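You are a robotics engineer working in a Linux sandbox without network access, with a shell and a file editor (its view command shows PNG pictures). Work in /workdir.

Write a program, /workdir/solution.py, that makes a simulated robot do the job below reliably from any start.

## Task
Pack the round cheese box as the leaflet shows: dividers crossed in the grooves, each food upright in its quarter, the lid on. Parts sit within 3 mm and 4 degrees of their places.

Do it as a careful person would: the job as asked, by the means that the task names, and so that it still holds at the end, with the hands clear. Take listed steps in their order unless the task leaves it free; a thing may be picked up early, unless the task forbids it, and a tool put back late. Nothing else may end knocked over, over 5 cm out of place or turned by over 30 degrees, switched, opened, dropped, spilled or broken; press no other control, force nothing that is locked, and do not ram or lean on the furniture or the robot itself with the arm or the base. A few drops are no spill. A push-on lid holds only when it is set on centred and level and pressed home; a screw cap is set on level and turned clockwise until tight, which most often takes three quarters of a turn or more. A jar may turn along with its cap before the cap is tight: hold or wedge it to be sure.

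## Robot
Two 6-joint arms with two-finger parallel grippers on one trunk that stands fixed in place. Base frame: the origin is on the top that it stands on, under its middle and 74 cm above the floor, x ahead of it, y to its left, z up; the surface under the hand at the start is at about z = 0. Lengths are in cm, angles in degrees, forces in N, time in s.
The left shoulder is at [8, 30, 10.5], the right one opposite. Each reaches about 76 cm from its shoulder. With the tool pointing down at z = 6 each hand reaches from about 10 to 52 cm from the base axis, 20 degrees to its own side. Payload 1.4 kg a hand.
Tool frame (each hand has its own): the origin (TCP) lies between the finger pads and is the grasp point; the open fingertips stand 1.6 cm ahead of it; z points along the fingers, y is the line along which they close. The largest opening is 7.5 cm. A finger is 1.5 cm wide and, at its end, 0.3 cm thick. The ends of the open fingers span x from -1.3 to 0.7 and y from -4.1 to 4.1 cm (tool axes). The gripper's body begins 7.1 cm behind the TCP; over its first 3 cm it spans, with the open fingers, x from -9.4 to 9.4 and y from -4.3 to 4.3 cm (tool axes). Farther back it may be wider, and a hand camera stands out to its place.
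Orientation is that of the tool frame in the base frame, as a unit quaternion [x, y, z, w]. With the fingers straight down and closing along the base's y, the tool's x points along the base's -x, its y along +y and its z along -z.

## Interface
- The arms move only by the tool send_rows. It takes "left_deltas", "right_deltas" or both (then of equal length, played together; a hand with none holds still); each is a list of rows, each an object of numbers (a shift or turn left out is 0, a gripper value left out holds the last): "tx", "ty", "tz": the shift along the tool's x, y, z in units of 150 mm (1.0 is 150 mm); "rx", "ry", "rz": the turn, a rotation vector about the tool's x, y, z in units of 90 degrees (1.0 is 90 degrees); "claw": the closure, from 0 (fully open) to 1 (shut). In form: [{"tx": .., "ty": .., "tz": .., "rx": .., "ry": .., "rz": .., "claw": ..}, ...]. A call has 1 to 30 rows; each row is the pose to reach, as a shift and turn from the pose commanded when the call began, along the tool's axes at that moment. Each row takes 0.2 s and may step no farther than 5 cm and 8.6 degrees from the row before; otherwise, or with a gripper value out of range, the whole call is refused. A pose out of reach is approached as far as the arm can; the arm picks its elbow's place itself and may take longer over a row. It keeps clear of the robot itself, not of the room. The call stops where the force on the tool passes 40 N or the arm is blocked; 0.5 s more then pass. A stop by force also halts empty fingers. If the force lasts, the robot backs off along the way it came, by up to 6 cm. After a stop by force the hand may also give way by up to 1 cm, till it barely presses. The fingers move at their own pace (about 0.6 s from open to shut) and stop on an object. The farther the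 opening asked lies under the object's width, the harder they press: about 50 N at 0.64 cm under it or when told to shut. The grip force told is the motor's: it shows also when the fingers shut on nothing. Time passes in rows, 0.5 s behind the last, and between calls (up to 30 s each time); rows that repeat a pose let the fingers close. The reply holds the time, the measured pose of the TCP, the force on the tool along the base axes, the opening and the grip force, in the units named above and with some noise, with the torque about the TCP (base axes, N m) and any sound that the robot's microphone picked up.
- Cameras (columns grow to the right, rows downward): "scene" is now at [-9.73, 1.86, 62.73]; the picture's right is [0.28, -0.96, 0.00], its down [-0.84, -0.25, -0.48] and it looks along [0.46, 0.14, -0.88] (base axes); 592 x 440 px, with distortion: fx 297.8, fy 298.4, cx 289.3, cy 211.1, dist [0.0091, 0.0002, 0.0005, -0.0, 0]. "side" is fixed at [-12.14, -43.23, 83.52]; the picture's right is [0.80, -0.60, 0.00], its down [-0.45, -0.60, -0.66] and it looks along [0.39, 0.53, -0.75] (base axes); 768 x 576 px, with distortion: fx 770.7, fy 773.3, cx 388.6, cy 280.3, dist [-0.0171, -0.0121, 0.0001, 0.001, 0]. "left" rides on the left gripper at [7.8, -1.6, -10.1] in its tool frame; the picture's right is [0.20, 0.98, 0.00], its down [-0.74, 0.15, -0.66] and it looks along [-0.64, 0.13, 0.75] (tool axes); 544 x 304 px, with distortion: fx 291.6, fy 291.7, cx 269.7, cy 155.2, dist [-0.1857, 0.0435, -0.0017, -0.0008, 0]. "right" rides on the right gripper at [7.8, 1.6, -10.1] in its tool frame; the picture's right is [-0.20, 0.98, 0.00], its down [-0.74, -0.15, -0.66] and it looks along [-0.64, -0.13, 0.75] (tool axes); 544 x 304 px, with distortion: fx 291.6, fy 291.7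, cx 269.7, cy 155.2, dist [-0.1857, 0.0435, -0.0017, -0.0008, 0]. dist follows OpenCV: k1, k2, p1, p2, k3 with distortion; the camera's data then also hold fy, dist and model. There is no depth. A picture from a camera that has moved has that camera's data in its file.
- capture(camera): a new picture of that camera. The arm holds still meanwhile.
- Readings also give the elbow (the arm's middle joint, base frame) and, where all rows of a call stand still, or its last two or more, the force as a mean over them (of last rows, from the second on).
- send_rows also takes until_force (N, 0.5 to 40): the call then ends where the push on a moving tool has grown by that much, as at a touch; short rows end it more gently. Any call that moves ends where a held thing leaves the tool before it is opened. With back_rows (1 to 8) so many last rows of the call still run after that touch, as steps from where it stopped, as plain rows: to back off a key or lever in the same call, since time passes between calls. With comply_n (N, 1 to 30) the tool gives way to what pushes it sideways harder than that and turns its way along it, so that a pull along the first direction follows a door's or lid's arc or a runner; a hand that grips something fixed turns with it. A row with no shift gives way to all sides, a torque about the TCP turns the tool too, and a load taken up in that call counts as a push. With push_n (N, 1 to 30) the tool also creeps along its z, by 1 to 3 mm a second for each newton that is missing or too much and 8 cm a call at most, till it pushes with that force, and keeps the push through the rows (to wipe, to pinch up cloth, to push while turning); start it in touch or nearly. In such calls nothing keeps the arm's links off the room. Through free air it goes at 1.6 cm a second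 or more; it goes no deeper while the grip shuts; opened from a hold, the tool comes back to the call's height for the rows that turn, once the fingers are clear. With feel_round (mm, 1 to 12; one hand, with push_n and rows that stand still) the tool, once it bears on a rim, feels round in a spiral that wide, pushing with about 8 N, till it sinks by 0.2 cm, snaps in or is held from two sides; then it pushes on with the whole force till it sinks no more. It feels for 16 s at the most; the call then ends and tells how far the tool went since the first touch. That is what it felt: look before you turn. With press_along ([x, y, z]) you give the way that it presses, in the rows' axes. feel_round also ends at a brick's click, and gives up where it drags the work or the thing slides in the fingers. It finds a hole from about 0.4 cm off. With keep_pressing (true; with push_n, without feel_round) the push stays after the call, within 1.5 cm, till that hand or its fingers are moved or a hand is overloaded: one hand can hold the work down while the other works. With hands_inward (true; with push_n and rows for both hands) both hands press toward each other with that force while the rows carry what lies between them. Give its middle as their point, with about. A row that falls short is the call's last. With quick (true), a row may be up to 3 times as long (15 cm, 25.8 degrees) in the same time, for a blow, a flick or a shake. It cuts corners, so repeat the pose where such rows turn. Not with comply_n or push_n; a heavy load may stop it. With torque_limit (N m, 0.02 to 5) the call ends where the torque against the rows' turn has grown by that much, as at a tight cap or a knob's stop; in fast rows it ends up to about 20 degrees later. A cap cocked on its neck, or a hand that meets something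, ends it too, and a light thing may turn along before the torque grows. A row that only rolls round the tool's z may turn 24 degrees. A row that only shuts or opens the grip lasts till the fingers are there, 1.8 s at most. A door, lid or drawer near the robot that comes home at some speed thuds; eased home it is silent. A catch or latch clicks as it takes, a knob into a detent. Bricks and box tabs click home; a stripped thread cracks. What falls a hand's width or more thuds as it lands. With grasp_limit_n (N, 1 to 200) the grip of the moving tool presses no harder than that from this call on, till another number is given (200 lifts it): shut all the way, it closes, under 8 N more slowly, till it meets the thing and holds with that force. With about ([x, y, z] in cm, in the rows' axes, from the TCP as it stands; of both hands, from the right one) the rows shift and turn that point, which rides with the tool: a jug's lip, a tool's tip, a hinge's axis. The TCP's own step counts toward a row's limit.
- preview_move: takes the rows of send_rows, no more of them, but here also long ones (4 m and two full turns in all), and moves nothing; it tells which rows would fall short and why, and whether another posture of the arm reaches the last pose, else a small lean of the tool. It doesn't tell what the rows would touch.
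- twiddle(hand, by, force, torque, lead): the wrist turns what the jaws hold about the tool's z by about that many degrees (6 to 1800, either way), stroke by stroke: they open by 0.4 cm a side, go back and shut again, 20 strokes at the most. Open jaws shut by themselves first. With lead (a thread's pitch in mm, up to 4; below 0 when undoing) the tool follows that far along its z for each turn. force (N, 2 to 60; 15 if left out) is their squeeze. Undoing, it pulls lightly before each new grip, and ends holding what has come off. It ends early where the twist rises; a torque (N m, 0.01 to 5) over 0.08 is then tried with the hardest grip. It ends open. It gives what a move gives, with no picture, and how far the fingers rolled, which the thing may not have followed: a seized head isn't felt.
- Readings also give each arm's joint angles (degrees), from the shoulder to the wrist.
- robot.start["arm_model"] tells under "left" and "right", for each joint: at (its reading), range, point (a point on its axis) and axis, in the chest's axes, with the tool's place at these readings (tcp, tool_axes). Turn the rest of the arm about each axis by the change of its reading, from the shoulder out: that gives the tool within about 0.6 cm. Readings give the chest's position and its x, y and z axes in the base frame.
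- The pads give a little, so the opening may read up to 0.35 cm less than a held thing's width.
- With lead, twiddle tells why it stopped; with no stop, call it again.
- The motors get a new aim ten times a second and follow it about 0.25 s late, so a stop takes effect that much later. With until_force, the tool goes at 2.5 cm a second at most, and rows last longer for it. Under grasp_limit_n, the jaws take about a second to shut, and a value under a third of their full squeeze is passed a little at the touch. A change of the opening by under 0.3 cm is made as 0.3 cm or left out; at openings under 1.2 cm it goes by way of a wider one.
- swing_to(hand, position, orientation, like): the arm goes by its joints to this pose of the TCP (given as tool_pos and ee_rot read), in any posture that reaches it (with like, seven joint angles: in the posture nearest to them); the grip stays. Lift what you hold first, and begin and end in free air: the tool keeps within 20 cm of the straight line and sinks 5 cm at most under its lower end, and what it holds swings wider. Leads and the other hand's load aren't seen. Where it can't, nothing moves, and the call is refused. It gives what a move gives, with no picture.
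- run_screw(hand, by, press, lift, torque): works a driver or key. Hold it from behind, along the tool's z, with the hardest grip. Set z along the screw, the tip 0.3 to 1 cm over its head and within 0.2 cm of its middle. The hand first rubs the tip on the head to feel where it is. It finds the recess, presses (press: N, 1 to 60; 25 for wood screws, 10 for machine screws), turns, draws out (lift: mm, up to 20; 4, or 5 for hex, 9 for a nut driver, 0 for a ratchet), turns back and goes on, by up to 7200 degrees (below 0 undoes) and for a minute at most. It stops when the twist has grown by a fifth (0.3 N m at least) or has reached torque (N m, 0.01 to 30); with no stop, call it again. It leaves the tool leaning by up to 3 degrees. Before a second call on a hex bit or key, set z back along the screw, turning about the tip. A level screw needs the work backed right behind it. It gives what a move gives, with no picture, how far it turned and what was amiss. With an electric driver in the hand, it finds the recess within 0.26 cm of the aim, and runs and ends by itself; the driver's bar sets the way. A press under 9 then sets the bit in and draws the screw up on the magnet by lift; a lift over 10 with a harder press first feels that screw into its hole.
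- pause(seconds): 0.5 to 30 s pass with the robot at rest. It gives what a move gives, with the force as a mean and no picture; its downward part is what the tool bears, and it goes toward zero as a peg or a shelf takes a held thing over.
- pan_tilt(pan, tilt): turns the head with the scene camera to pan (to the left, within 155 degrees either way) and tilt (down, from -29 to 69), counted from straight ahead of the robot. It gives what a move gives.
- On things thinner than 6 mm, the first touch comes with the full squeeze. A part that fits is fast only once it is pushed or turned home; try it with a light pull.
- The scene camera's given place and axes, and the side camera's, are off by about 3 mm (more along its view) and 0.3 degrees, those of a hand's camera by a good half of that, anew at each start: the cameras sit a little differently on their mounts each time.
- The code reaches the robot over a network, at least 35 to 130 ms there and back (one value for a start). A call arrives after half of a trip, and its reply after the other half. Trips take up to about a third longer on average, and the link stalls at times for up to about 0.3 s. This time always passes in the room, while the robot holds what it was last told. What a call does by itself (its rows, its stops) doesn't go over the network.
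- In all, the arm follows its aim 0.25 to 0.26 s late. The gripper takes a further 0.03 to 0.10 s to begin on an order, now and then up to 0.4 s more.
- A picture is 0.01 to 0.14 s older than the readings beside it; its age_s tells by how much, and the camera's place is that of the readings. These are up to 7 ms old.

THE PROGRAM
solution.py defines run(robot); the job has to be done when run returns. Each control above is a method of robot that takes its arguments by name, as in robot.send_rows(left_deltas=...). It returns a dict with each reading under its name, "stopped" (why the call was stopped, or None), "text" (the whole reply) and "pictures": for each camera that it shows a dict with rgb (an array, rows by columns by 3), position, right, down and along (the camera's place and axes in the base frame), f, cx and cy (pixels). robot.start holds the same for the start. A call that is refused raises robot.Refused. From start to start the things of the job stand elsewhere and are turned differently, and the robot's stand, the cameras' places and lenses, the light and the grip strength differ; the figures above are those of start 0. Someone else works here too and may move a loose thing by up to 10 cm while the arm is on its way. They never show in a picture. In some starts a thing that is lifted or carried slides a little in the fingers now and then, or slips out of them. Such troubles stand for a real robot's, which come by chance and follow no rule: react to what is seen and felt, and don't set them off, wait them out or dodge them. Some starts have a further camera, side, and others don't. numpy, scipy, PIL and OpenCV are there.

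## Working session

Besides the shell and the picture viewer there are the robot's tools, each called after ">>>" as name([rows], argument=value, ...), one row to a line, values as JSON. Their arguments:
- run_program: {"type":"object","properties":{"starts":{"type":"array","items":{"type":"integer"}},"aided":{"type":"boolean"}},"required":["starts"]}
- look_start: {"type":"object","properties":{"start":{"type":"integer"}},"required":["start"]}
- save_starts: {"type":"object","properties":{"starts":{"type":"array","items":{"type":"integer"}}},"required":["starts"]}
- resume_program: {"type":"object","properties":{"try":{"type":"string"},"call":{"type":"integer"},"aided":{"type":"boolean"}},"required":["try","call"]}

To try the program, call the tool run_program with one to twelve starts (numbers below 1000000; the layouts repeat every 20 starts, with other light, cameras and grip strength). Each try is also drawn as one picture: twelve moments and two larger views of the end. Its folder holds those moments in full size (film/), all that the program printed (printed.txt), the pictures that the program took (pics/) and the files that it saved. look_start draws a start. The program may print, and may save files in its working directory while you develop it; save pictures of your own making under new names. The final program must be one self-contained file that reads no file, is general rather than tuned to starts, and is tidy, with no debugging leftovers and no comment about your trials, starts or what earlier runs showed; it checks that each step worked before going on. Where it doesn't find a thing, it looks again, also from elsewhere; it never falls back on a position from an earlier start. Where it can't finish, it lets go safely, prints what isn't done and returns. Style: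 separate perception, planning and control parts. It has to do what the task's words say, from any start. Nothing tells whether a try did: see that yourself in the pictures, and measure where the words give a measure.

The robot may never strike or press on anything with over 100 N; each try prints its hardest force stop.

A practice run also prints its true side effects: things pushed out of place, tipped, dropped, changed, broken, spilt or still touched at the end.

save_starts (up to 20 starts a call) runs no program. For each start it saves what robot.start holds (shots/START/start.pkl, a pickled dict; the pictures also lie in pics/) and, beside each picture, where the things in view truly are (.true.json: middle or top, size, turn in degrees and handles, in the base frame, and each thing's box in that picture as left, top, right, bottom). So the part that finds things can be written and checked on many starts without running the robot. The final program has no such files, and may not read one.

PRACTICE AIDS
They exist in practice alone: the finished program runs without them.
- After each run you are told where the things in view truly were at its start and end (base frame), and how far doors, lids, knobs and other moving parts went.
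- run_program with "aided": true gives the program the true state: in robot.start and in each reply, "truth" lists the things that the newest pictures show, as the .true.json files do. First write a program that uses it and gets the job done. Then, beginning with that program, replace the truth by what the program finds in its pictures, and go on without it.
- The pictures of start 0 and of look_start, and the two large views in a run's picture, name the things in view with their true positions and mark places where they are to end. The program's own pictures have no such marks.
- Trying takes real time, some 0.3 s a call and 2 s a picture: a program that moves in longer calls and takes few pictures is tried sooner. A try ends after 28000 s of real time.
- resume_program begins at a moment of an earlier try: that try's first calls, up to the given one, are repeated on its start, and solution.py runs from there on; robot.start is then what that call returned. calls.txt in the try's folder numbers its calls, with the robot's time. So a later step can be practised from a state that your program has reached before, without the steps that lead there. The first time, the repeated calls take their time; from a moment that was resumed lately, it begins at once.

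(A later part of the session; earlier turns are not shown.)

```bash
cd /workdir/src; cat p5_job.py
```

```text
# ======================================================================================
# The job
# ======================================================================================

GRIPPED = np.array([0.06, 0.3, 0.04, 1.5, 0.4, 1.5])     # how far the fingers move a part as they close
SET_DOWN = np.array([0.1, 0.1, 0.12, 1, 1, 0.5])         # and as they open
IN_GROOVES = np.array([0.07, 0.04, 0.1, 0.3, 0.3, 0.3])  # how far a divider may be off its seat when let go
DROP = 0.2  # from which a food is let go, so that the floor doesn't hinder its placing
ATTEMPTS = 14


class Job:
    def __init__(self, robot):
        self.belief = Belief(robot.start, {hand: Linkage(robot.start, hand) for hand in HANDS})
        self.vision, self.planner = Vision(robot, self.belief), Planner(self.belief)
        self.arms = {hand: Arm(robot, self.belief, self.planner, hand) for hand in HANDS}
        self.box, self.leaflet, self.parts = Box(), Leaflet(), leaflet_steps()
        self.dividers, self.foods, self.lid = self.parts[:2], self.parts[2:-1], self.parts[-1]
        self.calibrated = set()  # hands that have had a good look at the box
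        self.doubtful = set()    # parts that were lost and have been found again only from afar
        self.origins = {}        # where each part was last picked up

    # ---- looking

    def leeway(self, thing):
        """How far the thing may have shifted unnoticed."""
        if self.belief.carrier[thing] in HANDS:
            return SLIPPED
        return WEDGED if self.belief.carrier[thing] is self.box and thing not in self.foods else NUDGED

    def read(self, view, *subjects, doubt=1.0):
        """Update all that the picture shows; tells for each subject whether it was seen."""
        belief, seen = self.belief, {}
        others = [thing for thing in belief.things()
                  if thing not in (*subjects, self.leaflet, *self.doubtful) and belief.carrier[thing] not in HANDS]
        for thing in sorted([*others, *subjects], key=lambda thing: thing is not self.box):
            seen[thing] = self.vision.observe(view, thing, self.leeway(thing) * doubt * (thing in subjects))
            if seen[thing] is False and thing in subjects:
                seen[thing] = self.vision.observe(view, thing, 3 * self.leeway(thing)) or False
        return [seen[thing] for thing in subjects]

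    def look(self, camera, *subjects, **options):
        return self.read(self.vision.capture(camera), *subjects, **options)

    def expect(self, camera, *subjects, **options):
        """Take a picture, which must not deny any of the subjects."""
        view = self.vision.capture(camera)
        for thing, seen in zip(subjects, self.read(view, *subjects, **options)):
            if seen is False and self.belief.carrier[thing] not in HANDS:
                self.belief.forget(thing)
                raise Setback(f"the {thing.name} is not where it was expected")
        return view

    def check_room(self, view, point):
        """Make sure that no food has been moved to where the fingers are going."""
        for food in self.foods:
            stands_loose = self.belief.carrier[food] is None and food not in self.doubtful
            if stands_loose and self.vision.intrudes(view, food, point):
                self.belief.forget(food)
                raise Setback(f"the {food.name} has been moved")

    def face(self, hand, target, distance, turn=0, pitch=25):
        """Bring an empty hand's camera to bear on the target; False if that can't be done."""
        viewpoint = None if self.belief.load(hand) else self.planner.viewpoint(hand, target, distance, turn, pitch)
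        if viewpoint is not None:
            with suppress(NoRoute):
                self.arms[hand].travel(viewpoint, opening=MAX_OPENING)
                return True
        return False

    def rest(self, hand):
        arm, target = self.arms[hand], self.planner.rest_pose(hand)
        if np.linalg.norm(arm.pose[:3, 3] - target[:3, 3]) > 4:
            arm.travel(target)

    def vantages(self):
        """Pictures of the table: from the head, then from the hands as they go over it."""
        for hand in HANDS:
            self.rest(hand)
        yield self.vision.overview()
        for hand, bearings in (("left", (60, 20, -20, -55)), ("right", (15, 45))):
            for bearing in bearings:
                if self.face(hand, self.belief.linkages[hand].base + 30 * level(bearing), 32):
                    yield self.vision.capture(hand)
                    yield self.vision.capture("scene")
            self.rest(hand)

    def missing(self):
        return [thing for thing in (self.box, self.leaflet, *self.parts)
                if thing in self.belief.lost or thing not in self.belief.carrier]

    def find(self, view, thing):
        """Look for a missing thing where it last rested, and then everywhere."""
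        belief, vision = self.belief, self.vision
        seen_before, dropped = thing in belief.carrier, thing in belief.dropped
        if seen_before and not dropped and vision.observe(view, thing, self.leeway(thing)):
            belief.lost.discard(thing)
        elif seen_before and thing in self.parts:
            T = vision.locate([view], thing, vision.spots(thing))
            if T is not None and vision.adopt(view, thing, T):
                self.doubtful.add(thing)
        elif vision.discover(view, thing, vision.spots(thing)) and thing is self.box:
            self.box.grooves_known = False
            self.calibrated.clear()

    def survey(self):
        """Search for the missing things, and check that the loose ones are where they were."""
        belief = self.belief
        unchecked = [thing for thing in belief.things() if belief.carrier[thing] is None]
        for view in self.vantages():
            for thing in self.missing():
                self.find(view, thing)
            while unchecked:
                thing = unchecked.pop()
                if self.vision.observe(view, thing) is False:
                    belief.forget(thing)
                    self.find(view, thing)
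            if not self.missing():
                return
        raise Setback("not to be seen: " + ", ".join(thing.name for thing in self.missing()))

    def calibrate(self, hand):
        """Let the hand look at the box from a few sides, which tells the errors of its readings."""
        self.rest(other_hand(hand))
        aligned, doubt = False, 0 if self.calibrated else 45
        for turn, pitch, distance in ((0, 22, 27), (40, 15, 23), (-40, 25, 24)):
            if self.face(hand, self.belief.middle(self.box), distance, turn, pitch):
                aligned = aligned or self.vision.find_grooves(self.vision.capture(hand), self.box, doubt)
                self.expect(hand, self.box)
        if not aligned:
            raise Setback("the grooves of the box are not to be seen")
        self.calibrated.add(hand)

    def examine(self, part):
        """Tell from several sides how a part has come to rest, and check that from one more."""
        belief, vision = self.belief, self.vision
        middle = belief.middle(part)
        hand = self.planner.nearest_hand(middle)
        self.rest(other_hand(hand))
        views = []
        for camera, turn in (("scene", None), (hand, -70), (hand, 70), (hand, 35), (hand, -25)):
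            if camera == "scene" or self.face(hand, middle, 26, turn, 15 - abs(turn) / 7):
                views.append(vision.capture(camera))
                self.read(views[-1])
        T = vision.locate(views, part, vision.spots(part, middle, 6))
        vision.tried.setdefault(part, []).append((middle, 0.25 if T is None else 0.05))
        if T is not None and vision.adopt(views[-1], part, T):
            if part in self.dividers:
                vision.find_notch(views, part)
            self.face(hand, belief.middle(part), 16 + part.radius, 20, 25)
            if self.look(hand, part)[0]:
                self.doubtful.discard(part)
                if part in self.dividers:
                    vision.lay_flat(part)
                return
        belief.forget(part)
        raise Setback(f"the {part.name} is not where it seemed to be")

    def inspect(self):
        """Look at the foods in the box from several sides."""
        hand = self.planner.nearest_hand(self.belief.middle(self.box))
        foods = unseen = [food for food in self.foods if self.is_in_box(food)]
        self.rest(other_hand(hand))
        for turn in (70, 0, -70):
            if self.face(hand, self.belief.middle(self.box) + Z, 21, turn, 5):
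                box_seen, *seen = self.look(hand, self.box, *foods)
                if box_seen is False:
                    raise Setback("the box is not where it was expected")
                unseen = [food for food, sight in zip(foods, seen) if food in unseen and not sight]
        for food in unseen:
            self.belief.forget(food)
        if unseen:
            raise Setback("not in its quarter: " + ", ".join(food.name for food in unseen))

    def confirm(self, hand, part):
        """Look from a corner of the cross whether a divider or the lid is home."""
        T = self.belief.place(self.box)
        corner = heading(T[:, 0]) + 45 - heading(T[:3, 3] - self.belief.linkages[hand].base)
        self.face(hand, T[:3, 3], 28, wrap(corner, 90))
        self.expect(hand, self.box, part)
        if not self.fits(part):
            raise Setback(f"the {part.name} is not home")

    def seat(self, part):
        return self.belief.place(self.box) @ part.seat

    def misfit(self, part):
        """How far the part is from its seat: sideways, in height and in degrees."""
        T = invert(part.seat) @ self.belief.relative(part, self.box)
        turn = abs(wrap(heading(T[:, 0]), part.symmetry)) if part.symmetry else 0
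        lean = np.degrees(np.arctan2(np.hypot(*T[:2, 2] * part.lean), T[2, 2]))
        return np.array([np.hypot(*T[:2, 3]), T[2, 3], np.hypot(lean, turn)])

    def fits(self, part, allowance=1.0):
        return (self.misfit(part) < allowance * np.array(part.tolerance)).all()

    def is_in_box(self, part):
        return part in self.belief.things() and self.belief.carrier[part] is self.box

    def is_packed(self, part, allowance=1.0):
        return self.is_in_box(part) and self.fits(part, allowance)

    # ---- taking and releasing a part

    def transfer(self, part, carrier, sigma):
        self.belief.hand_over(part, carrier, sigma)
        self.belief.dropped.discard(part)
        self.belief.lost_at.pop(part, None)
        self.vision.tried.pop(part, None)
        self.box.filled = {divider.yaw for divider in self.dividers if self.is_in_box(divider)}

    def take(self, part, grasp, back, far):
        """Close in on the part from this far in the direction back, looking on the way, and grip it."""
        belief, arm, hand = self.belief, self.arms[grasp.hand], grasp.hand
        belief.hand_over(part, belief.carrier[part], turn=grasp.turn)

        def target(distance=0.0):
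            return pose(p=distance * back) @ belief.place(part) @ grasp.grip

        def shortfall():
            return dot(arm.pose[:3, 3] - target()[:3, 3], back)

        width, squeeze, sway = grasp.kind.width, grasp.kind.squeeze, grasp.kind.sway
        near = ((apply(belief.place(part), part.hull()) - apply(target(), TIP[None])) @ back).max() + 0.9
        arm.travel(target(far), opening=MAX_OPENING)
        self.check_room(self.expect(hand, part), target()[:3, 3])
        opening = self.planner.opening(hand, target(), part, width)
        arm.slide(target(near), opening=opening)
        self.expect(hand, part, doubt=0.2)
        arm.settle(target(near), (opening - width) / 8)
        arm.slide(target(), 0.8)
        if shortfall() < 0.9:
            arm.settle(target(), grasp.kind.tolerance)
        if shortfall() > 0.6 or not arm.close(width, squeeze):
            arm.open(opening)
            if belief.carrier[part] not in HANDS:
                belief.forget(part)
            raise Setback(f"the fingers did not get hold of the {part.name}")
        self.transfer(part, hand, GRIPPED + (0, 0, 0, sway, 0, 0))
        slid = twist(untwist(belief.relative(part, hand) @ grasp.grip) * (1, 0, 1, 0, 1, 0))
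        belief.constrain(part, hand, slid, [FREE, 0.02, FREE, sway, FREE, 0.25], grasp.grip)

    def shove(self, divider):
        """Push a lying divider along by one end, so that the fingers may get round it."""
        touch = self.planner.shove(divider)
        if touch is not None:
            arm, frame = self.arms[touch.hand], self.belief.place(divider) @ touch.turn
            T = frame @ touch.grip
            self.rest(other_hand(touch.hand))
            arm.travel(raised(T, self.planner.free_height()), opening=touch.kind.width + divider.play[0])
            arm.slide(raised(T, 1))
            arm.settle(raised(T, 1), 0.15)
            arm.slide(T, 0.5)
            arm.slide(pose(p=-(SHOVE + 0.5) * frame[:3, 0]) @ T, 0.6)
            self.lift(touch.hand)

    def pick(self, part):
        """Grip the part where it rests, if possible in a way that also does for its seat."""
        belief, planner = self.belief, self.planner
        if part in self.doubtful:
            self.examine(part)
        self.origins[part] = origin = belief.place(part)
        belief.racks = belief.racks or [Rack(belief.place(divider)) for divider in self.dividers]
        grasp = planner.grasp(part, origin, self.seat(part)) or planner.rescue(part, self.seat(part))
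        if grasp is None:
            self.doubtful.add(part)
            if part in self.dividers:
                self.shove(part)
            raise Setback(f"no hand could get at the {part.name}")
        self.rest(other_hand(grasp.hand))
        T = origin @ grasp.turn @ grasp.grip
        back = unit(Z - T[2, 1] * T[:3, 1])
        self.take(part, grasp, back, (planner.free_height() + 0.5 - apply(T, TIP[None])[0, 2]) / back[2])

    def lift(self, hand):
        """Rise until the hand and its load are above the things."""
        arm, load = self.arms[hand], self.belief.load(hand)
        low = apply(arm.pose, finger_edges(arm.opening))[:, 2].min()
        if load:
            low = min(low, lowest(load, self.belief.place(load)) - SAG)
        arm.rise(self.planner.free_height() - low)

    def check_hold(self, part, *also):
        """Make sure that the part is still held, and see how it sits in the fingers."""
        hand = self.belief.carrier[part]
        if not self.arms[hand].holds():
            raise Setback(f"the {part.name} slipped out")
        self.expect(hand, *also, part)

    def is_held_well(self, part):
        return apply(self.belief.relative(self.belief.carrier[part], part), TIP[None])[0, 2] < part.height - 0.6

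    def holder(self, part):
        return self.arms[self.belief.carrier[part]]

    def tool_over(self, part, goal, height=0.0):
        """The tool pose that brings the held part to this height over the goal."""
        return raised(goal @ self.belief.relative(self.belief.carrier[part], part), height)

    def carry(self, part, goal, *also):
        height = self.planner.free_height(laden=True) - lowest(part, goal)
        self.holder(part).travel(self.tool_over(part, goal, height))
        self.check_hold(part, *also)

    def let_go(self, part, carrier):
        arm = self.holder(part)
        opening = self.planner.opening(arm.hand, arm.pose, part, arm.span)
        self.transfer(part, carrier, SET_DOWN)
        arm.open(opening)
        self.lift(arm.hand)

    def stand(self, part, carrier, floor):
        """Release the part, which comes to stand upright on a floor of this height."""
        self.let_go(part, carrier)
        T = self.belief.relative(part, carrier)
        upright = pose(about(Z, heading(T[:, 0])), (*T[:2, 3], floor))
        self.belief.constrain(part, carrier, upright, [FREE, FREE, 0.02, 0.15, 0.15, FREE])

    def set_aside(self, part, place):
        arm, goal = self.holder(part), place @ self.planner.turn_for(part, place)
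        self.carry(part, goal)
        arm.slide(self.tool_over(part, goal, DROP), 0.8)
        arm.settle(self.tool_over(part, goal, DROP), 0.15)
        self.stand(part, None, place[2, 3])

    def pass_on(self, part):
        """Hand the part to the other hand, in the air."""
        giver = self.holder(part)
        offer, grasp = self.planner.meeting(part, self.seat(part))
        giver.travel(offer)
        self.check_hold(part)
        self.belief.unsettle(part, GRIPPED)
        self.take(part, grasp, -(self.belief.place(part) @ grasp.turn @ grasp.grip)[:3, 2], STAND_OFF)
        giver.back_off()

    # ---- seating a part

    def place_food(self, food, turn):
        arm = self.holder(food)

        def target(height):
            return self.tool_over(food, self.seat(food) @ turn, height)

        self.carry(food, self.seat(food) @ turn, self.box)
        arm.slide(target(Box.height - 0.2))
        arm.settle(target(Box.height - 0.2), 0.15)
        self.check_hold(food, self.box)
        arm.slide(target(0.6), 1.0)
        self.look(arm.hand, self.box)
        arm.settle(target(DROP), 0.06)
        self.stand(food, self.box, Box.floor)
        self.look(arm.hand, self.box, food)

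    def line_up(self, part, turn, witness="scene"):
        """Hold a divider or the lid exactly over its seat, just short of entering."""
        arm = self.holder(part)

        def target():
            return self.tool_over(part, self.seat(part) @ turn, part.entry - part.seat[2, 3] + 0.5)

        arm.slide(target())
        self.check_hold(part, self.box)
        self.look(witness, self.box, part)
        arm.settle(target(), 0.07)
        if arm.miss(target()) > 0.35:
            raise Setback(f"the {part.name} could not be lined up")

    def witness(self, divider):
        """A camera that sees the held divider from the side, as that of the holding hand does not."""
        belief, hand = self.belief, other_hand(self.belief.carrier[divider])
        middle, normal = belief.middle(divider), belief.place(divider)[:3, 1]
        if abs(unit(belief.head[:3, 3] - middle) @ normal) > 0.35 and self.look("scene", divider)[0]:
            return "scene"
        broadside = wrap(heading(normal) - heading(middle - belief.linkages[hand].base), 180)
        return hand if self.face(hand, middle - 3 * Z, 28, broadside, 35) else "scene"

    def enter(self, divider, turn, witness):
        """Lower the divider until its corners are in the grooves; False if it catches."""
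        entry = divider.entry - Box.floor
        self.belief.unsettle(divider, SLIPPED)
        self.look(witness, self.box, divider)
        self.line_up(divider, turn, witness)
        self.holder(divider).slide(self.tool_over(divider, self.seat(divider) @ turn, entry - 1), 0.5)
        self.check_hold(divider, self.box)
        self.look(witness, self.box, divider)
        _, height, angle = self.misfit(divider)
        return height < entry - 0.5 and angle < 2.5

    def place_divider(self, divider, turn):
        arm = self.holder(divider)
        self.carry(divider, self.seat(divider) @ turn, self.box)
        self.expect("scene", self.box)
        witness = self.witness(divider)
        for force in (5, 8, 12):
            if self.enter(divider, turn, witness):
                arm.push(self.tool_over(divider, self.seat(divider) @ turn), force)
                self.look(arm.hand, self.box, divider)
            if self.misfit(divider)[1] < divider.height / 4:
                self.let_go(divider, self.box)
                self.belief.put(divider, divider.seat, IN_GROOVES, self.box)
                self.rest(other_hand(arm.hand))
                self.confirm(arm.hand, divider)
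                self.belief.put(divider, divider.seat, IN_GROOVES, self.box)
                return
            self.lift(arm.hand)
        raise Setback(f"the {divider.name} did not go into its grooves")

    def lid_is_on(self):
        return (self.misfit(self.lid) < (self.lid.tolerance[0], 0.6, 3)).all()

    def place_lid(self, lid, turn):
        self.carry(lid, self.seat(lid) @ turn, self.box)
        self.expect("scene", self.box)
        for force in (20, 25, 30):
            self.line_up(lid, turn)
            self.press_lid(self.tool_over(lid, self.seat(lid) @ turn), force)
            if self.lid_is_on():
                self.leave_lid()
                return
        raise Setback("the lid did not go on")

    def press_lid(self, home, force):
        arm = self.holder(self.lid)
        arm.push(home, force)
        self.look(arm.hand, self.lid)

    def leave_lid(self):
        hand = self.belief.carrier[self.lid]
        self.let_go(self.lid, self.box)
        self.confirm(hand, self.lid)

    def pack(self, part):
        """Bring the part to its seat; where one grip won't do, by way of a tray or of the other hand."""
        belief, planner = self.belief, self.planner
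        place = self.place_food if part in self.foods else self.place_lid if part is self.lid else self.place_divider
        for _ in range(4):
            if belief.carrier[part] not in HANDS:
                self.pick(part)
            if part is self.lid and self.lid_is_on():
                self.press_lid(raised(self.holder(part).pose, -self.misfit(part)[1]), 32)
                return self.leave_lid()
            self.lift(belief.carrier[part])
            self.rest(other_hand(belief.carrier[part]))
            self.check_hold(part)
            if part in self.dividers:
                self.look("scene", part)
            turn = planner.turn_for(part, self.seat(part))
            if turn is not None and (self.is_held_well(part) or not part.stands):
                return place(part, turn)
            spot = None
            if part.stands:
                spot = planner.relay(part, self.seat(part), self.origins[part], self.vision.bare_spots(part))
            if spot is None:
                self.pass_on(part)
            else:
                self.set_aside(part, spot)
        raise Setback(f"the {part.name} can't be brought to its place")

    def pack_food(self, food):
        """Pack the food, and once more if it is then seen to be off its place."""
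        for allowance in (0.7, 0.8, 1.0):
            self.pack(food)
            self.inspect()
            if self.fits(food, allowance):
                return
        raise Setback(f"the {food.name} is off its place")

    # ---- the whole job

    def next_part(self):
        """The part in hand, or else the first that isn't packed; None when all are."""
        held = [part for part in self.parts if self.belief.carrier[part] in HANDS]
        return next(iter(held or [part for part in self.parts if not self.is_packed(part)]), None)

    def withdraw(self):
        """Take both hands away from whatever they were doing, and note what they have lost."""
        belief = self.belief
        for hand, arm in self.arms.items():
            if belief.load(hand) and not arm.holds():
                belief.forget(belief.load(hand))
        for hand, arm in self.arms.items():
            if not belief.load(hand) and np.linalg.norm(belief.relative(hand, other_hand(hand))[:3, 3]) < STAND_OFF + 1:
                arm.back_off()
            if not (belief.load(hand) is self.lid and self.lid_is_on()):
                with suppress(Setback):
                    self.lift(hand)

    def work(self):
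        """Do whatever is still to be done."""
        self.withdraw()
        if self.missing() or not any(self.belief.load(hand) for hand in HANDS):
            self.survey()
        for hand in reversed(HANDS):
            if hand not in self.calibrated and not self.belief.load(hand):
                self.calibrate(hand)
        while part := self.next_part():
            if part in self.foods:
                self.pack_food(part)
            else:
                self.pack(part)
            self.planner.variety = 0
        for hand in HANDS:
            self.rest(hand)
        self.expect("scene", self.lid)

    def give_up(self):
        """Put back whatever is held, lowering it until it touches, and tell what is left undone."""
        undone = [part.name for part in self.parts if not self.is_packed(part, 1.2)]
        print("Not done:", ", ".join(undone) or "the last check")
        for hand, arm in self.arms.items():
            load = self.belief.load(hand)
            if load:
                with suppress(Setback):
                    self.lift(hand)
                    self.carry(load, self.origins[load])
                with suppress(Setback):
                    arm.push(raised(arm.pose, TRAY_FLOOR - lowest(load, self.belief.place(load))), 3)
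                with suppress(Setback):
                    self.let_go(load, None)
            with suppress(Setback):
                self.lift(hand)
                self.rest(hand)

    def run(self):
        with suppress(Setback):
            for arm in self.arms.values():
                yaw = tool_angles(arm.pose)[0]
                arm.slide(tool_pose(arm.pose[:3, 3] - 14 * level(yaw) + 2 * Z, yaw, 10), 3)
        for _ in range(ATTEMPTS):
            try:
                self.work()
                return
            except (Setback, np.linalg.LinAlgError) as setback:
                print(f"Setback: {setback}")
                self.planner.variety += 0.3
        self.give_up()


def run(robot):
    Job(robot).run()
```

```bash
cd /workdir/src; cat p4_control.py p3_planning.py
```

```text
# ======================================================================================
# Control
# ======================================================================================

class Arm:
    """Moves one hand to true poses, by way of the belief's calibration."""

    STIFFNESS = 6    # N per cm
    LEAST_FELT = 16  # N; the joints' friction hides smaller forces
    MOST_LAG = 1.0   # degrees by which a joint trails its command in free air

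    def __init__(self, robot, belief, planner, hand):
        self.robot, self.belief, self.planner, self.hand = robot, belief, planner, hand
        self.linkage = belief.linkages[hand]
        self.aim = belief.reading[hand]  # the pose last commanded
        self.trim = np.zeros(6)          # by how much the joints have trailed their command, beyond friction
        self.span = 0.0                  # the width of what it last closed on

    @property
    def pose(self):
        return self.belief.tool(self.hand)

    @property
    def opening(self):
        return self.belief.opening[self.hand]

    def joints(self, T=None):
        return self.linkage.solve(self.belief.reading[self.hand] if T is None else T)[0]

    def send(self, aims, opening=None, **options):
        """Command up to 30 poses; any stop but that at an awaited touch is a setback."""
        rows = [dict(zip(("tx", "ty", "tz", "rx", "ry", "rz"), move.tolist()))
                for move in untwist(invert(self.aim) @ aims) / (15, 15, 15, 90, 90, 90)]
        if opening is not None:
            rows[0]["claw"] = float(np.clip(1 - opening / MAX_OPENING, 0, 1))
        try:
            reply = self.robot.send_rows(**{self.hand + "_deltas": rows}, **options)
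        except self.robot.Refused as refusal:
            raise Setback(f"a move of the {self.hand} hand was refused: {refusal}") from None
        for hand in HANDS:
            self.belief.note_reading(hand, read_tool(reply, hand))
            self.belief.opening[hand] = reply[hand + "_grip_width"]
        reading, stopped = self.belief.reading[self.hand], reply["stopped"]
        if stopped and "as much as was asked" in stopped:
            move = untwist(invert(self.aim) @ aims[-1])
            progress = dot((invert(self.aim) @ reading)[:3, 3], unit(move[:3])) + 0.3
            self.aim = self.aim @ twist(move * progress / np.linalg.norm(move[:3]))
            return
        if stopped or "out of reach" in reply["text"]:
            self.aim = reading
            raise Setback(f"the {self.hand} hand was stopped: {stopped or 'out of reach'}")
        self.aim = aims[-1]

    @staticmethod
    def drag(turns):
        """By how much friction keeps the joints behind their command after these turns."""
        return 0.25 * np.tanh(turns / 0.4)

    def aim_for(self, target):
        reading = self.belief.reading_for(self.hand, target)
        return self.linkage.turned(reading, self.trim + self.drag(self.joints(reading) - self.joints()))

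    def follow(self, aims, **options):
        """Move through free air; what the arm then trails beyond its friction is made up for from now on."""
        before = self.joints()
        for part in np.array_split(np.concatenate([aims, aims[-1:]]), len(aims) // 30 + 1):
            self.send(part, **options)
        lag = self.joints(self.aim) - self.joints() - self.drag(self.joints() - before)
        self.trim = np.clip(0.7 * self.trim + 0.3 * lag, -1.5, 1.5)

    def catch_up(self):
        """After a stop the robot's command is only roughly known; in free air the readings tell it again."""
        lag = self.joints(self.aim) - self.joints()
        self.aim = self.linkage.turned(self.aim, np.clip(lag, -self.MOST_LAG, self.MOST_LAG) - lag)
        self.trim = np.clip(self.trim, -self.MOST_LAG, self.MOST_LAG)

    def travel(self, target, **options):
        """Go a long way, round whatever is in between."""
        step = 2.6 if self.belief.load(self.hand) else 3.8
        self.follow(self.planner.route(self.hand, self.aim, self.aim_for(target), step), **options)
        self.catch_up()

    def slide(self, target, step=1.5, **options):
        """Go in a straight line."""
        self.follow(straight(self.aim, self.aim_for(target), step), **options)

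    def miss(self, target):
        """How far it is from the target, in one figure; height matters less."""
        shift, turn = self.pose[:3, 3] - target[:3, 3], untwist(invert(self.pose) @ target)[3:]
        return max(np.linalg.norm(shift * (1, 1, 0.4)), np.linalg.norm(turn) / 8)

    def settle(self, target, tolerance):
        """Work the arm against its friction until it is at the target."""
        trim = self.trim
        for _ in range(7):
            if self.miss(target) < tolerance:
                return
            self.slide(target, 1.0)
        self.trim = trim

    def push(self, target, force):
        """Go straight to the target and so far below it that the soft arm bears on it with this force."""
        aim = self.aim_for(raised(target, -force / self.STIFFNESS))
        self.send(straight(self.aim, aim, 0.5)[:30], until_force=max(force, self.LEAST_FELT))

    def rise(self, height):
        if height > 0.3:
            self.slide(raised(self.pose, height))
            self.catch_up()

    def back_off(self):
        """Open a little, and draw back along the fingers."""
        self.open(self.opening + LET_GO)
        self.slide(self.pose @ pose(p=-STAND_OFF * Z))

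    def open(self, opening):
        self.send(np.array([self.aim] * 2), opening)

    def close(self, width, force):
        """Shut the fingers; tells whether they have come to rest on something of this width."""
        self.span = width
        try:
            self.send(np.array([self.aim] * 7), 0, grasp_limit_n=force)
            for _ in range(3):
                before = self.opening
                self.send(self.aim[None])
                if abs(self.opening - before) < 0.06:
                    break
        except Setback:
            return False
        return self.holds()

    def holds(self):
        return max(self.span - 0.6, 0.15) < self.opening < self.span + 0.3


# ======================================================================================
# Planning
# ======================================================================================

HEADROOM = 1.4     # of a hand over the things
SAG = 1.4          # by which what it carries may slide down
JOINT_MARGIN = 4
TUCKED = np.array([-30, 85, 80, 0])  # the middle four joints of an arm that is drawn in and up
STEEPEST_GRIP = 55  # from the vertical
STAND_OFF = 7  # from which one hand comes in to take a part from the other
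LET_GO = 1.4   # by which that other then opens
SHOVE = 3.3    # how far a divider is pushed along when it lies too close to something

Grasp = namedtuple("Grasp", "hand grip turn kind score")  # kind is the Grips that grip is one of


def other_hand(hand):
    return HANDS[hand == HANDS[0]]


def mast_distance(points):
    """The head's mast stands at the origin and leans back."""
    return np.minimum(drum_distance(points, 7.0, 0, 11),
                      drum_distance(points + np.multiply.outer(points[..., 2], 0.1 * X), 4.0, 0, 70))


def lowest(thing, T):
    return apply(T, thing.hull())[..., 2].min()


def blend(count):
    """Fractions of a move, easing in and out; the largest step is about 1.5 / count."""
    s = np.arange(1, count + 1) / count
    return s * s * (3 - 2 * s)


def straight(start, end, step):
    """Poses along a straight line, no more than step apart."""
    move = untwist(invert(start) @ end)
    count = int(1.5 * max(np.linalg.norm(move[:3]) / step, np.linalg.norm(move[3:]) / 4)) + 1
    return start @ twist(np.outer(blend(count), move))


class Planner:
    """Chooses poses and routes for the hands, from the belief."""

    def __init__(self, belief):
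        self.belief, self.linkages = belief, belief.linkages
        self.random = np.random.default_rng(0)
        self.variety = 0.0  # how freely it departs from the best choice, which may have failed before

    def rest_pose(self, hand):
        """Out of the other arm's way and of the head's view, without swinging out to the right."""
        yaw, reach, height, pitch = (108, 40, 15, 20) if hand == "left" else (0, 24, 30, 50)
        return tool_pose(self.linkages[hand].base + reach * level(yaw) + height * Z, yaw, pitch)

    def nearest_hand(self, point):
        return min(HANDS, key=lambda hand: np.linalg.norm(point - self.linkages[hand].base))

    def free_height(self, laden=False):
        """The height above which nothing is in the way."""
        belief = self.belief
        tops = [apply(belief.place(thing), thing.hull())[:, 2].max() for thing in belief.things()
                if isinstance(thing, Part) and belief.carrier[thing] not in HANDS]
        return max([Box.height, *tops]) + HEADROOM + SAG * laden

    def distance(self, points, ignore=()):
        belief = self.belief
        return np.minimum.reduce([belief.distance(points, ignore), mast_distance(points),
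                                  points[..., 1] - belief.table_end - 2,
                                  *(fixture.distance(points) for fixture in belief.trays + belief.racks)])

    def arm_gap(self, hand, T, other_pose, fingers=finger_edges(MAX_OPENING)[::9]):
        return ball_gap(*self.linkages[hand].balls(T, fingers),
                        *self.linkages[other_hand(hand)].balls(other_pose, fingers))

    def clearance(self, hand, T, opening, ignore=()):
        """The least gap from the arm, its foot left out, to the things that it doesn't hold."""
        centres, radii = self.linkages[hand].balls(T, finger_edges(opening))
        return (self.distance(centres[..., 1:, :], [*ignore, self.belief.load(hand)]) - radii[1:]).min(-1)

    def freedom(self, hand, T):
        """Positive where the arm can take the true pose T; 1 or more where it can with ease."""
        linkage, reading = self.linkages[hand], self.belief.reading_for(hand, T, rounds=1)
        return np.minimum((linkage.slack(reading) - JOINT_MARGIN) / 12, linkage.self_gap(reading) / 2)

    def strain(self, hand, T):
        """How far the wrist is turned from straight, where the arm is known best."""
        angles = self.linkages[hand].solve(T)[0]
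        return np.abs(angles[..., 5]) / 300 + np.abs(angles[..., 4]) / 100

    def opening(self, hand, T, part, width):
        """How wide to open round the part at the tool pose T, sharing the room with its surroundings."""
        plays = np.linspace(*part.play, 8)
        room = [min(play / 2, self.clearance(hand, T, width + play, [part]) + 0.05) for play in plays]
        return width + plays[np.argmax(room)]

    def rate(self, hand, part, place, grips, width):
        """How well the hand can grip or release the part at the place, in each of its turns; -inf if not."""
        T = place @ part.turns() @ grips[..., None, :, :]
        lifted = raised(T, Box.height + HEADROOM + SAG - lowest(part, place))
        freedom = np.minimum(self.freedom(hand, T), self.freedom(hand, lifted))
        score = np.full(freedom.shape, -np.inf)
        able = (freedom > 0) & (-T[..., 2, 2] > np.cos(np.radians(STEEPEST_GRIP)))
        if able.any():
            T = T[able]
            gap = self.clearance(hand, T, width + part.play[0], [part])
            shut = self.distance(apply(T, finger_edges(width + 0.1)[::3]), [part]).min(-1)
            apart = self.arm_gap(hand, T, self.rest_pose(other_hand(hand)))
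            rating = (2 * np.minimum(gap / 0.5, 1) + 0.5 * np.minimum(gap, 1.5) + np.minimum(freedom[able], 1)
                      - self.strain(hand, T) + self.variety * self.random.random(len(T)))
            score[able] = np.where((np.minimum(gap, shut) > -0.1) & (apart > 2.5), rating, -np.inf)
        return score

    def best_grasp(self, part, start, kinds, onward):
        """The best grip of these kinds with either hand, or None; onward(hand) rates what is to follow."""
        options = []
        for hand, grips in product(HANDS, kinds):
            scores = grips.merits[:, None] + self.rate(hand, part, start, grips.poses, grips.width) + onward(hand)
            k, turn = np.unravel_index(scores.argmax(), scores.shape)
            if np.isfinite(scores[k, turn]):
                options.append(Grasp(hand, grips.poses[k], part.turns()[turn], grips, scores[k, turn]))
        return max(options, default=None, key=lambda grasp: grasp.score)

    def grasp(self, part, start, goal):
        """The best way to take the part from the start to the goal with one grip, or None."""
        grips = part.grips()
        return self.best_grasp(part, start, [grips],
                               lambda hand: self.rate(hand, part, goal, grips.poses, grips.width).max(1)[:, None])

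    def rescue(self, part, goal):
        """The best way to pick the part up at all, or None; rather with the hand that is far from the goal."""
        start, last = self.belief.place(part), self.nearest_hand(goal[:3, 3])
        kinds = [part.grips(), *(part.rescue_grips() if tilt_of(start) > 30 else ())]
        return self.best_grasp(part, start, kinds, lambda hand: 1.5 * (hand != last))

    def shove(self, divider):
        """The touch from which to push a lying divider along, towards more room and easier reach; or None."""
        start = self.belief.place(divider)
        hulls = apply(start @ divider.turns() @ pose(p=-SHOVE * X), divider.hull())
        hulls[..., 2] = np.maximum(hulls[..., 2], 0.8)
        room = np.minimum(self.distance(hulls, [divider]), 1)
        reach = np.min([np.linalg.norm(hulls.mean(1) - self.linkages[hand].base, axis=1) for hand in HANDS], 0)
        prospects = 2 * room.min(1) + 2 * room.mean(1) - np.abs(reach - 30) / 5
        return self.best_grasp(divider, start, [divider.touches()], lambda hand: prospects)

    def turn_for(self, part, goal):
        """The best of its equal turns in which to bring the held part to the goal, or None."""
        hand = self.belief.carrier[part]
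        scores = self.rate(hand, part, goal, self.belief.relative(hand, part), self.belief.opening[hand])
        return part.turns()[scores.argmax()] if np.isfinite(scores.max()) else None

    def relay(self, part, goal, origin, spots):
        """Where to stand the held part for another grip to take it on: where it came from, or on a spot; or None."""
        ring = spots[:, None] + 2 * Z + np.vstack([spokes(12) * (part.radius + 1), spokes(6) * part.radius / 2])
        spots = spots[self.distance(ring, [part]).min(1) > 1.5]
        reach = np.max([np.linalg.norm(spots - self.linkages[hand].base, axis=1) for hand in HANDS], 0)
        places = list(pose(p=spots[np.argsort(reach)][:40:5]))
        if tilt_of(origin) < 1 and origin[2, 3] < Box.floor:
            places.insert(0, origin)
        return next((place for place in places
                     if self.turn_for(part, place) is not None and self.grasp(part, place, goal)), None)

    def hand_gap(self, hand, T, opening):
        """How far the hand keeps from the other one, shut or letting go, when it is at T in that one's tool frame."""
        other = other_hand(hand)
        gaps = [ball_gap(*self.linkages[hand].housing(T), *self.linkages[other].housing(np.eye(4))) - 2]
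        for span in self.belief.opening[other] + np.array([0, LET_GO]):
            gaps += [finger_distance(apply(T, finger_edges(opening)), span).min(-1),
                     finger_distance(apply(invert(T), finger_edges(span)), opening).min(-1)]
        return np.minimum.reduce(gaps)

    def meeting_room(self, giver, offers, takes):
        """Positive where the giver can hold its load out at the offer, and the other hand come in to the take."""
        taker, load = other_hand(giver), self.belief.load(giver)
        low = apply(offers @ self.belief.relative(load, giver), load.hull())[..., 2].min(-1)
        margins = [low - self.free_height(laden=True), self.arm_gap(taker, offers @ takes, offers, NO_POINTS) - 2.2]
        for hand, T in ((giver, offers), (taker, offers @ takes)):
            centres, radii = self.linkages[hand].balls(T)
            margins += [2 * self.freedom(hand, T) - 1, 2 * self.freedom(hand, T @ pose(p=-STAND_OFF * Z)) - 1,
                        (self.distance(centres[:, 1:], [load]) - radii[1:]).min(-1) - 2.2]
        return np.minimum.reduce(margins)

    def best_meeting(self, giver, takes, merits):
        """The best offer and the index of its take, by sampling ever closer round the best so far; or None."""
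        count, random = 1500, self.random
        spots = random.uniform((20, -12, 11), (44, 12, 24), (count, 3))
        yaw, pitch, roll = random.uniform((-110, -20, -100), (110, 70, 100), (count, 3)).T
        offers = tool_pose(spots, heading(spots - self.linkages[giver].base) + yaw, pitch, roll)
        choice = random.integers(len(takes), size=count)
        for spread in (1, 0.8, 0.6, 0.45, 0.3, 0.2, 0):
            room = self.meeting_room(giver, offers, takes[choice])
            strain = self.strain(giver, offers) + self.strain(other_hand(giver), offers @ takes[choice])
            scores = 8 * np.minimum(room, 0.2) + np.minimum(room, 1.5) + merits[choice] - strain - offers[:, 2, 3] / 10
            best = np.argsort(-scores)[:60]
            offers, choice, room = offers[np.tile(best, 20)], choice[np.tile(best, 20)], room[best[0]]
            offers[60:] = offers[60:] @ twist(spread * random.normal(0, (3, 3, 3, 18, 18, 18), (1140, 6)))
            choice[700:] = random.integers(len(takes), size=500)
        return (offers[0], choice[0]) if room > 0 else None

    def meeting(self, part, goal):
        """Where to hold out the part, and the grasp with which the other hand takes it on towards the goal."""
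        giver, turns = self.belief.carrier[part], part.turns()
        taker = other_hand(giver)
        for rescuing, grips in enumerate([part.grips(), *part.rescue_grips()]):
            takes = self.belief.relative(part, giver) @ turns @ grips.poses[:, None]
            gap = self.hand_gap(taker, takes, grips.width + part.play[1])
            onward = self.rate(taker, part, goal, grips.poses, grips.width).max(1)
            if rescuing or part.stands:
                onward = np.maximum(onward, -2)
            merits = (grips.merits + onward)[:, None] + 2 * np.minimum(gap, 1.2)
            able = (gap > 0.3) & np.isfinite(merits)
            found = able.any() and self.best_meeting(giver, takes[able], merits[able])
            if found:
                k, turn = np.argwhere(able)[found[1]]
                return found[0], Grasp(taker, grips.poses[k], turns[turn], grips, merits[k, turn])
        raise Setback(f"the {part.name} can't be brought to its place")

    def viewpoint(self, hand, target, distance, turn, pitch):
        """A tool pose whose camera sees the target beside the fingers, as near to the wish as may be; or None.

        turn is the wished heading of the view, counted from that of the target from the arm's base.
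        The other hand is left room to come down.
        """
        linkage = self.linkages[hand]
        yaw = heading(target - linkage.base) + turn
        yaws, pitches, distances = grid(yaw + np.arange(-100.0, 101, 10), pitch + np.arange(-15.0, 21, 5),
                                        distance * np.array([0.9, 1, 1.12, 1.25, 1.4]))
        T = tool_pose((0, 0, 0), yaws, pitches)
        camera = T @ linkage.mount
        T[:, :3, 3] = target - camera[:, :3, 3] - distances[:, None] * (camera[:, :3, :3] @ unit(Z - 0.24 * Y))
        cost = (np.abs(yaws - yaw) / 40 + np.abs(pitches - pitch) / 20 + 4 * np.abs(distances / distance - 1)
                + self.variety * self.random.random(len(T)))
        able = (self.freedom(hand, T) > 0.4) & (T[:, 2, 3] > self.free_height() + TIP[2])
        T, cost = T[able], cost[able]
        links, sizes = linkage.links(T)
        share = np.linspace(0.1, 1, 7)
        sight = (T @ linkage.mount)[:, None, :3, 3] * (1 - share[:, None]) + np.outer(share, target)
        other_poses = raised(self.belief.tool(other_hand(hand)), np.array([[0], [-4], [-8]]))
        able = ((self.clearance(hand, T, MAX_OPENING) > 1.5) & (self.arm_gap(hand, T, other_poses).min(0) > 3.5)
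                & (ball_gap(sight, share * distance / 4, links[:, Linkage.UPPER_ARM], sizes[Linkage.UPPER_ARM]) > 0))
        return T[able][cost[able].argmin()] if able.any() else None

    def shortfall(self, hand, readings):
        """By how much a path keeps less room than it should; near its ends, it only has to gain room."""
        belief, linkage, load = self.belief, self.linkages[hand], self.belief.load(hand)
        T = belief.tool(hand, reading=readings)
        margins = [self.clearance(hand, T, belief.opening[hand]) - 1.2,
                   self.arm_gap(hand, T, belief.tool(other_hand(hand))) - 3,
                   (linkage.slack(readings) - JOINT_MARGIN) / 3, 2 * (linkage.self_gap(readings) - 0.5)]
        if load:
            hull = apply(T @ belief.relative(load, hand), load.hull())
            margins.append(self.distance(hull, [load]).min(-1) - 1.2 - SAG)
        gain = 0.1 * np.r_[0, np.linalg.norm(np.diff(T[:, :3, 3], axis=0), axis=1).cumsum()]
        return sum((np.minimum(np.minimum(m[0] + gain, m[-1] + gain[-1] - gain), 0) - m).max().clip(0) for m in margins)

    def route(self, hand, start, end, step):
        """Poses to command from the start to the end: the joints turn evenly, with the least detour that is clear."""
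        linkage, samples = self.linkages[hand], np.linspace(0, 1, 31)
        turns = linkage.solve(end)[0] - linkage.solve(start)[0]
        halfway = linkage.turned(start, turns / 2)
        sizes = np.r_[0, np.geomspace(1.5, 16, 60)][:, None]
        shifts = sizes * unit(self.random.standard_normal((len(sizes), 3)) + 1.5 * Z)
        angles = linkage.solve(halfway)[0]
        tucks = np.outer(np.linspace(0.3, 1.3, 6), np.r_[0, TUCKED - angles[1:5], 0])
        detours = np.vstack([linkage.solve(pose(p=shifts) @ halfway)[0] - angles, tucks])

        def path(s, detour):
            return linkage.turned(start, np.outer(s, turns) + np.outer(np.sin(np.pi * s), detour))

        least, best = 1.3, None
        for detour in detours:
            short = self.shortfall(hand, path(samples, detour))
            if short < least - 0.1:
                least, best = short, detour
            if least < 0.15:
                break
        if best is None:
            raise NoRoute(f"there is no clear route for the {hand} hand")
        T = path(samples, best)
        moves = np.linalg.norm(untwist(invert(T[:-1]) @ T[1:]).reshape(-1, 2, 3), axis=-1)
        return path(blend(int(1.5 * len(moves) * (moves / (step, 7)).max()) + 2), best)
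```

```bash
cd /workdir/dev; cat fin.py; cat harness.py; cat show.sh; ls /workdir/runs | tail -15
```

```text
"true final offsets from the logs of aided runs"
import pickle,glob,sys,numpy as np
for f in sorted(sum([glob.glob(f'/workdir/runs/{p}*/log.pkl') for p in sys.argv[1:]],[])):
    log=pickle.load(open(f,'rb'));th={};first={}
    for n,a,o in log:
        t=o.get('truth')
        for x in (t['things'] if isinstance(t,dict) else t or []):
            n=x['name']
            if n=='notched divider': n+=' A' if x['tilt']<90 else ' B'
            th[n]=x;first.setdefault(n,x)
    b=th['round cheese box'];c,s=np.cos(np.radians(b['yaw'])),np.sin(np.radians(b['yaw']));R=np.array([[c,-s,0],[s,c,0],[0,0,1]])
    out=[]
    for n,k,seat in (('notched divider A','A',(0,0,2.7)),('notched divider B','B',(0,0,2.7)),('waxed cheddar truckle','ch',(3.25,3.25,2.4)),('cracker stack','cr',(-3.25,3.25,2.6)),('herb goat cheese','go',(-3.25,-3.25,2.3)),('fig chutney jar','ja',(3.25,-3.25,2.7)),('round box lid','li',(0,0,6.4))):
        if n in th:
            d=(np.array(th[n]['centre'])-np.array(b['centre'])*(1,1,0))@R-seat
            out.append('%s %.2f,%.2f,%.1f/%d'%(k,*d,th[n]['tilt']%(180 if k in 'AB' else 360)))
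    print(f.split('/')[3][4:],' | '.join(out),'box moved %.1f'%np.linalg.norm(np.subtract(b['centre'],first['round cheese box']['centre'])))
# ---------------- dev harness (not part of the final program)
import pickle, time, traceback, functools
TN={'box':'round cheese box','divider with its notch up':'notched divider A','divider with its notch down':'notched divider B','cheddar':'waxed cheddar truckle','crackers':'cracker stack','goat cheese':'herb goat cheese','jar':'fig chutney jar','lid':'round box lid','leaflet':'picnic cheese box leaflet'}
def _sn(t): return {'divider with its notch up':'A','divider with its notch down':'B','goat cheese':'goat'}.get(t.name,t.name)
def _v(a,d=2): return '['+' '.join('%.*f'%(d,x) for x in a)+']'
def _T(T):
    return _v(T[:3,3])+'y%.1f p%.1f r%.1f'%tool_angles(T)
class _Dev:
    f=None;log=[];job=None;npic=0;im=None;truth={};depth=0;t=0;ncall=0
def _L(*a):
    print(' '*_Dev.depth+' '.join(map(str,a)),file=_Dev.f,flush=True)
class _Robot:
    def __init__(s,r):
        s.r=r;s.start=r.start;s.Refused=r.Refused;_Dev.log.append(('start',{},r.start));s.note(r.start)
    def note(s,o):
        _Dev.t=o.get('time',_Dev.t)
        if o.get('truth'):
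            for x in o['truth']['things'] if isinstance(o['truth'],dict) else o['truth']:
                n=x['name']
                if n=='notched divider': n+=' A' if x['tilt']<90 else ' B'
                _Dev.truth[n]=x
    def __getattr__(s,n):
        f=getattr(s.r,n)
        def g(**k):
            _Dev.ncall+=1
            try: o=f(**k)
            except s.Refused as e:
                _L('REFUSED',n,e);raise
            _Dev.log.append((n,k,o));s.note(o)
            if n=='send_rows':
                h='left' if 'left_deltas' in k else 'right';rows=k[h+'_deltas']
                extra=[l for l in o['text'].split('\n') if any(w in l for w in ('sound','heard','reach','short','thud','click'))]
                _L('#%d t%.0f'%(_Dev.ncall,o['time']),h[0],len(rows),'rows',{a:b for a,b in k.items() if 'deltas' not in a} or '',rows[0].get('claw',''),'rd',_T(read_tool(o,h)),'F',_v(o[h+'_wrist_force'],0),'w',o[h+'_grip_width'],o[h+'_finger_force'],o['stopped'] or '',extra or '')
            return o
        return g
def _flush():
    if _Dev.im is not None: cv2.imwrite('v%03d.jpg'%_Dev.npic,_Dev.im,[1,92]);_Dev.im=None
def _wrap(cls,name,after=None):
    f=getattr(cls,name)
    @functools.wraps(f)
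    def g(s,*a,**k):
        _L('>',name,*[_sn(x) if isinstance(x,Thing) else x if isinstance(x,(str,float,int)) else _T(x) if getattr(x,'shape',0)==(4,4) else '%s %s'%(x.hand,_T(x.grip)) if isinstance(x,Grasp) else '' for x in a])
        _Dev.depth+=1
        try: r=f(s,*a,**k)
        except Setback as e:
            if not hasattr(e,'told'): e.told=1;_L('SETBACK',e)
            raise
        finally: _Dev.depth-=1
        if after: after(s,r,*a)
        return r
    setattr(cls,name,g)
_view=Vision.view
def _view2(s,c,p):
    _flush();_Dev.npic+=1;v=_view(s,c,p);im=p['rgb'][...,::-1].copy();im[v.free==0]=im[v.free==0]//4*3
    _Dev.im=cv2.resize(im,None,fx=1.5,fy=1.5,interpolation=cv2.INTER_CUBIC);_L('PIC',_Dev.npic,c,'#%d'%_Dev.ncall);return v
Vision.view=_view2
_run=Search.run
def _run2(s,*a):
    _Dev.fit=(s,_run(s,*a));return _Dev.fit[1]
Search.run=_run2
def _true(t):
    x=_Dev.truth.get(TN[t.name])
    return x and (np.array(x['centre']),x['yaw'],x['tilt'])
def _rel(t):
    j=_Dev.job;B=j.belief
    if j.box not in B.carrier or t is j.leaflet or t not in B.carrier: return ''
    T=B.relative(t,j.box) if t is not j.box else B.place(t);c=apply(T,Z[None]*t.height/2)[0];s='est %s tilt%.1f'%(_v(c),tilt_of(T))+(' yaw%.1f'%heading(T[:,0]) if t.symmetry or t is j.box else '')
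    a,b=_true(t),_true(j.box)
    if a and b:
        if t is j.box: s+=' TRUE %s yaw%s'%(_v(a[0],1),a[1])
        else: s+=' err %s tilt%s'%(_v(c-(a[0]-b[0]*(1,1,0))@B.place(j.box)[:3,:3]),a[2])
    return s
_obs=Vision.observe
def _obs2(s,view,thing,doubt=np.zeros(6)):
    _Dev.fit=(None,None);r=_obs(s,view,thing,doubt);se,f=_Dev.fit
    if f is not None:
        e=se.model(f.pose)[0];q=view.project(f.pose,e[:,:3]);q=q[view.shows(q)]
        for a in q: cv2.circle(_Dev.im,tuple(np.round((a+.5)*1.5-.5).astype(int)),0 if r else 1,(0,255,0) if r else (0,0,255),-1)
        off=untwist(invert(se.expected)@f.pose)
        if doubt.any() or not r: _L('  obs',_sn(thing),'ok' if r else 'FAIL','n%d q%.2f c%.2f'%(f.edges_seen,f.edges_found,f.colour),'off',_v(off[:3]),_v(off[3:],1),_rel(thing))
    elif doubt.any(): _L('  obs',_sn(thing),'out of view')
    return r
Vision.observe=_obs2
def _found(name,k):
    f=getattr(Vision,name)
    def g(s,*a):
        r=f(s,*a);thing=a[1];view=a[0]
        if r:
            e=s.search(view,thing);q=view.project(e.expected,e.model(e.expected)[0][:,:3])
            for a in q[view.shows(q)]: cv2.circle(_Dev.im,tuple(np.round((a+.5)*1.5-.5).astype(int)),0,(255,0,255),-1)
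        _L('  '+name.upper(),_sn(thing),r and _v(s.belief.middle(thing))+_v(s.belief.place(thing)[:3,2]),r and _rel(thing));return r
    setattr(Vision,name,g)
_found('discover',0);_found('adopt',0)
_lo=Vision.locate
def _lo2(s,views,part,spots):
    T=_lo(s,views,part,spots)
    _L('  LOCATE',_sn(part),T is not None and _v(part.middle(T))+_v(T[:3,2])+' %.2f'%s.agreement(views,part,T,np.eye(4),.04));return T
Vision.locate=_lo2
_rt=Planner.route
def _rt2(s,hand,a,b,step):
    t0=time.process_time();T=_rt(s,hand,a,b,step);sh=s.shortfall(hand,np.concatenate([a[None],T]))
    if sh>.15 or time.process_time()-t0>.4: _L('ROUTE short %.2f cpu %.1f'%(sh,time.process_time()-t0))
    return T
Planner.route=_rt2
for _n in ('travel','slide','open','close','push','back_off'): _wrap(Arm,_n)
_wrap(Arm,'settle',lambda s,r,T,*a:_L('  settled',_v(s.pose[:3,3]-T[:3,3]),_v(untwist(invert(T)@s.pose)[3:],1)))
for _n in [n for n in vars(Job) if callable(getattr(Job,n)) and n not in ('__init__','look','expect','middle','tool_over','goal','misfit','run','is_packed','rest','face','missing','stands_loose','fits','seat','turn_for','vantages','check_hold','lift','is_in_box','transfer','holder','is_held_well','lid_is_on','find','next_part','leeway','read','way_in')]:
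    _wrap(Job,_n,(lambda s,r,p,*a:(_L('PACKED',_sn(p),_v(s.misfit(p)),_rel(p)),_Dev.sum.append('%s %.2f/%.2f/%.1f'%(_sn(p)[:2],*s.misfit(p))))) if _n=='pack' else None)
def run(robot):
    _Dev.f=open('dev.txt','w');_Dev.log=[];_Dev.sum=[];_Dev.joint=[];_Dev.npic=_Dev.ncall=_Dev.depth=0;_Dev.truth={};t0=time.process_time()
    try:
        _Dev.job=Job(_Robot(robot));_Dev.job.run()
    except Exception:
        _L(traceback.format_exc());print(traceback.format_exc()[-120:])
    finally:
        _flush();B=_Dev.job.belief
        for k in B.slots:
            if isinstance(k,tuple): _L(k,_v(B.value(k,None)))
        print(' '.join(_Dev.sum),'t%.0f cpu%.0f pics%d calls%d'%(_Dev.t,time.process_time()-t0,_Dev.npic,_Dev.ncall))
        pickle.dump(_Dev.log,open('log.pkl','wb'))
#!/bin/bash
# show.sh run from-pattern [lines]
grep -v "^(" /workdir/runs/$1/dev.txt | grep -v "> slide\|> open\|> travel\|> close\|^  File\|^    [a-z_ ].*self\.\|~~" | awk "/$2/{p=1} p" | cut -c1-185 | head -${3:-100}
027_start177
027_start178
027_start179
028_start182
028_start183
028_start184
028_start185
028_start186
028_start187
028_start188
028_start189
028_start190
028_start191
028_start192
028_start193
```

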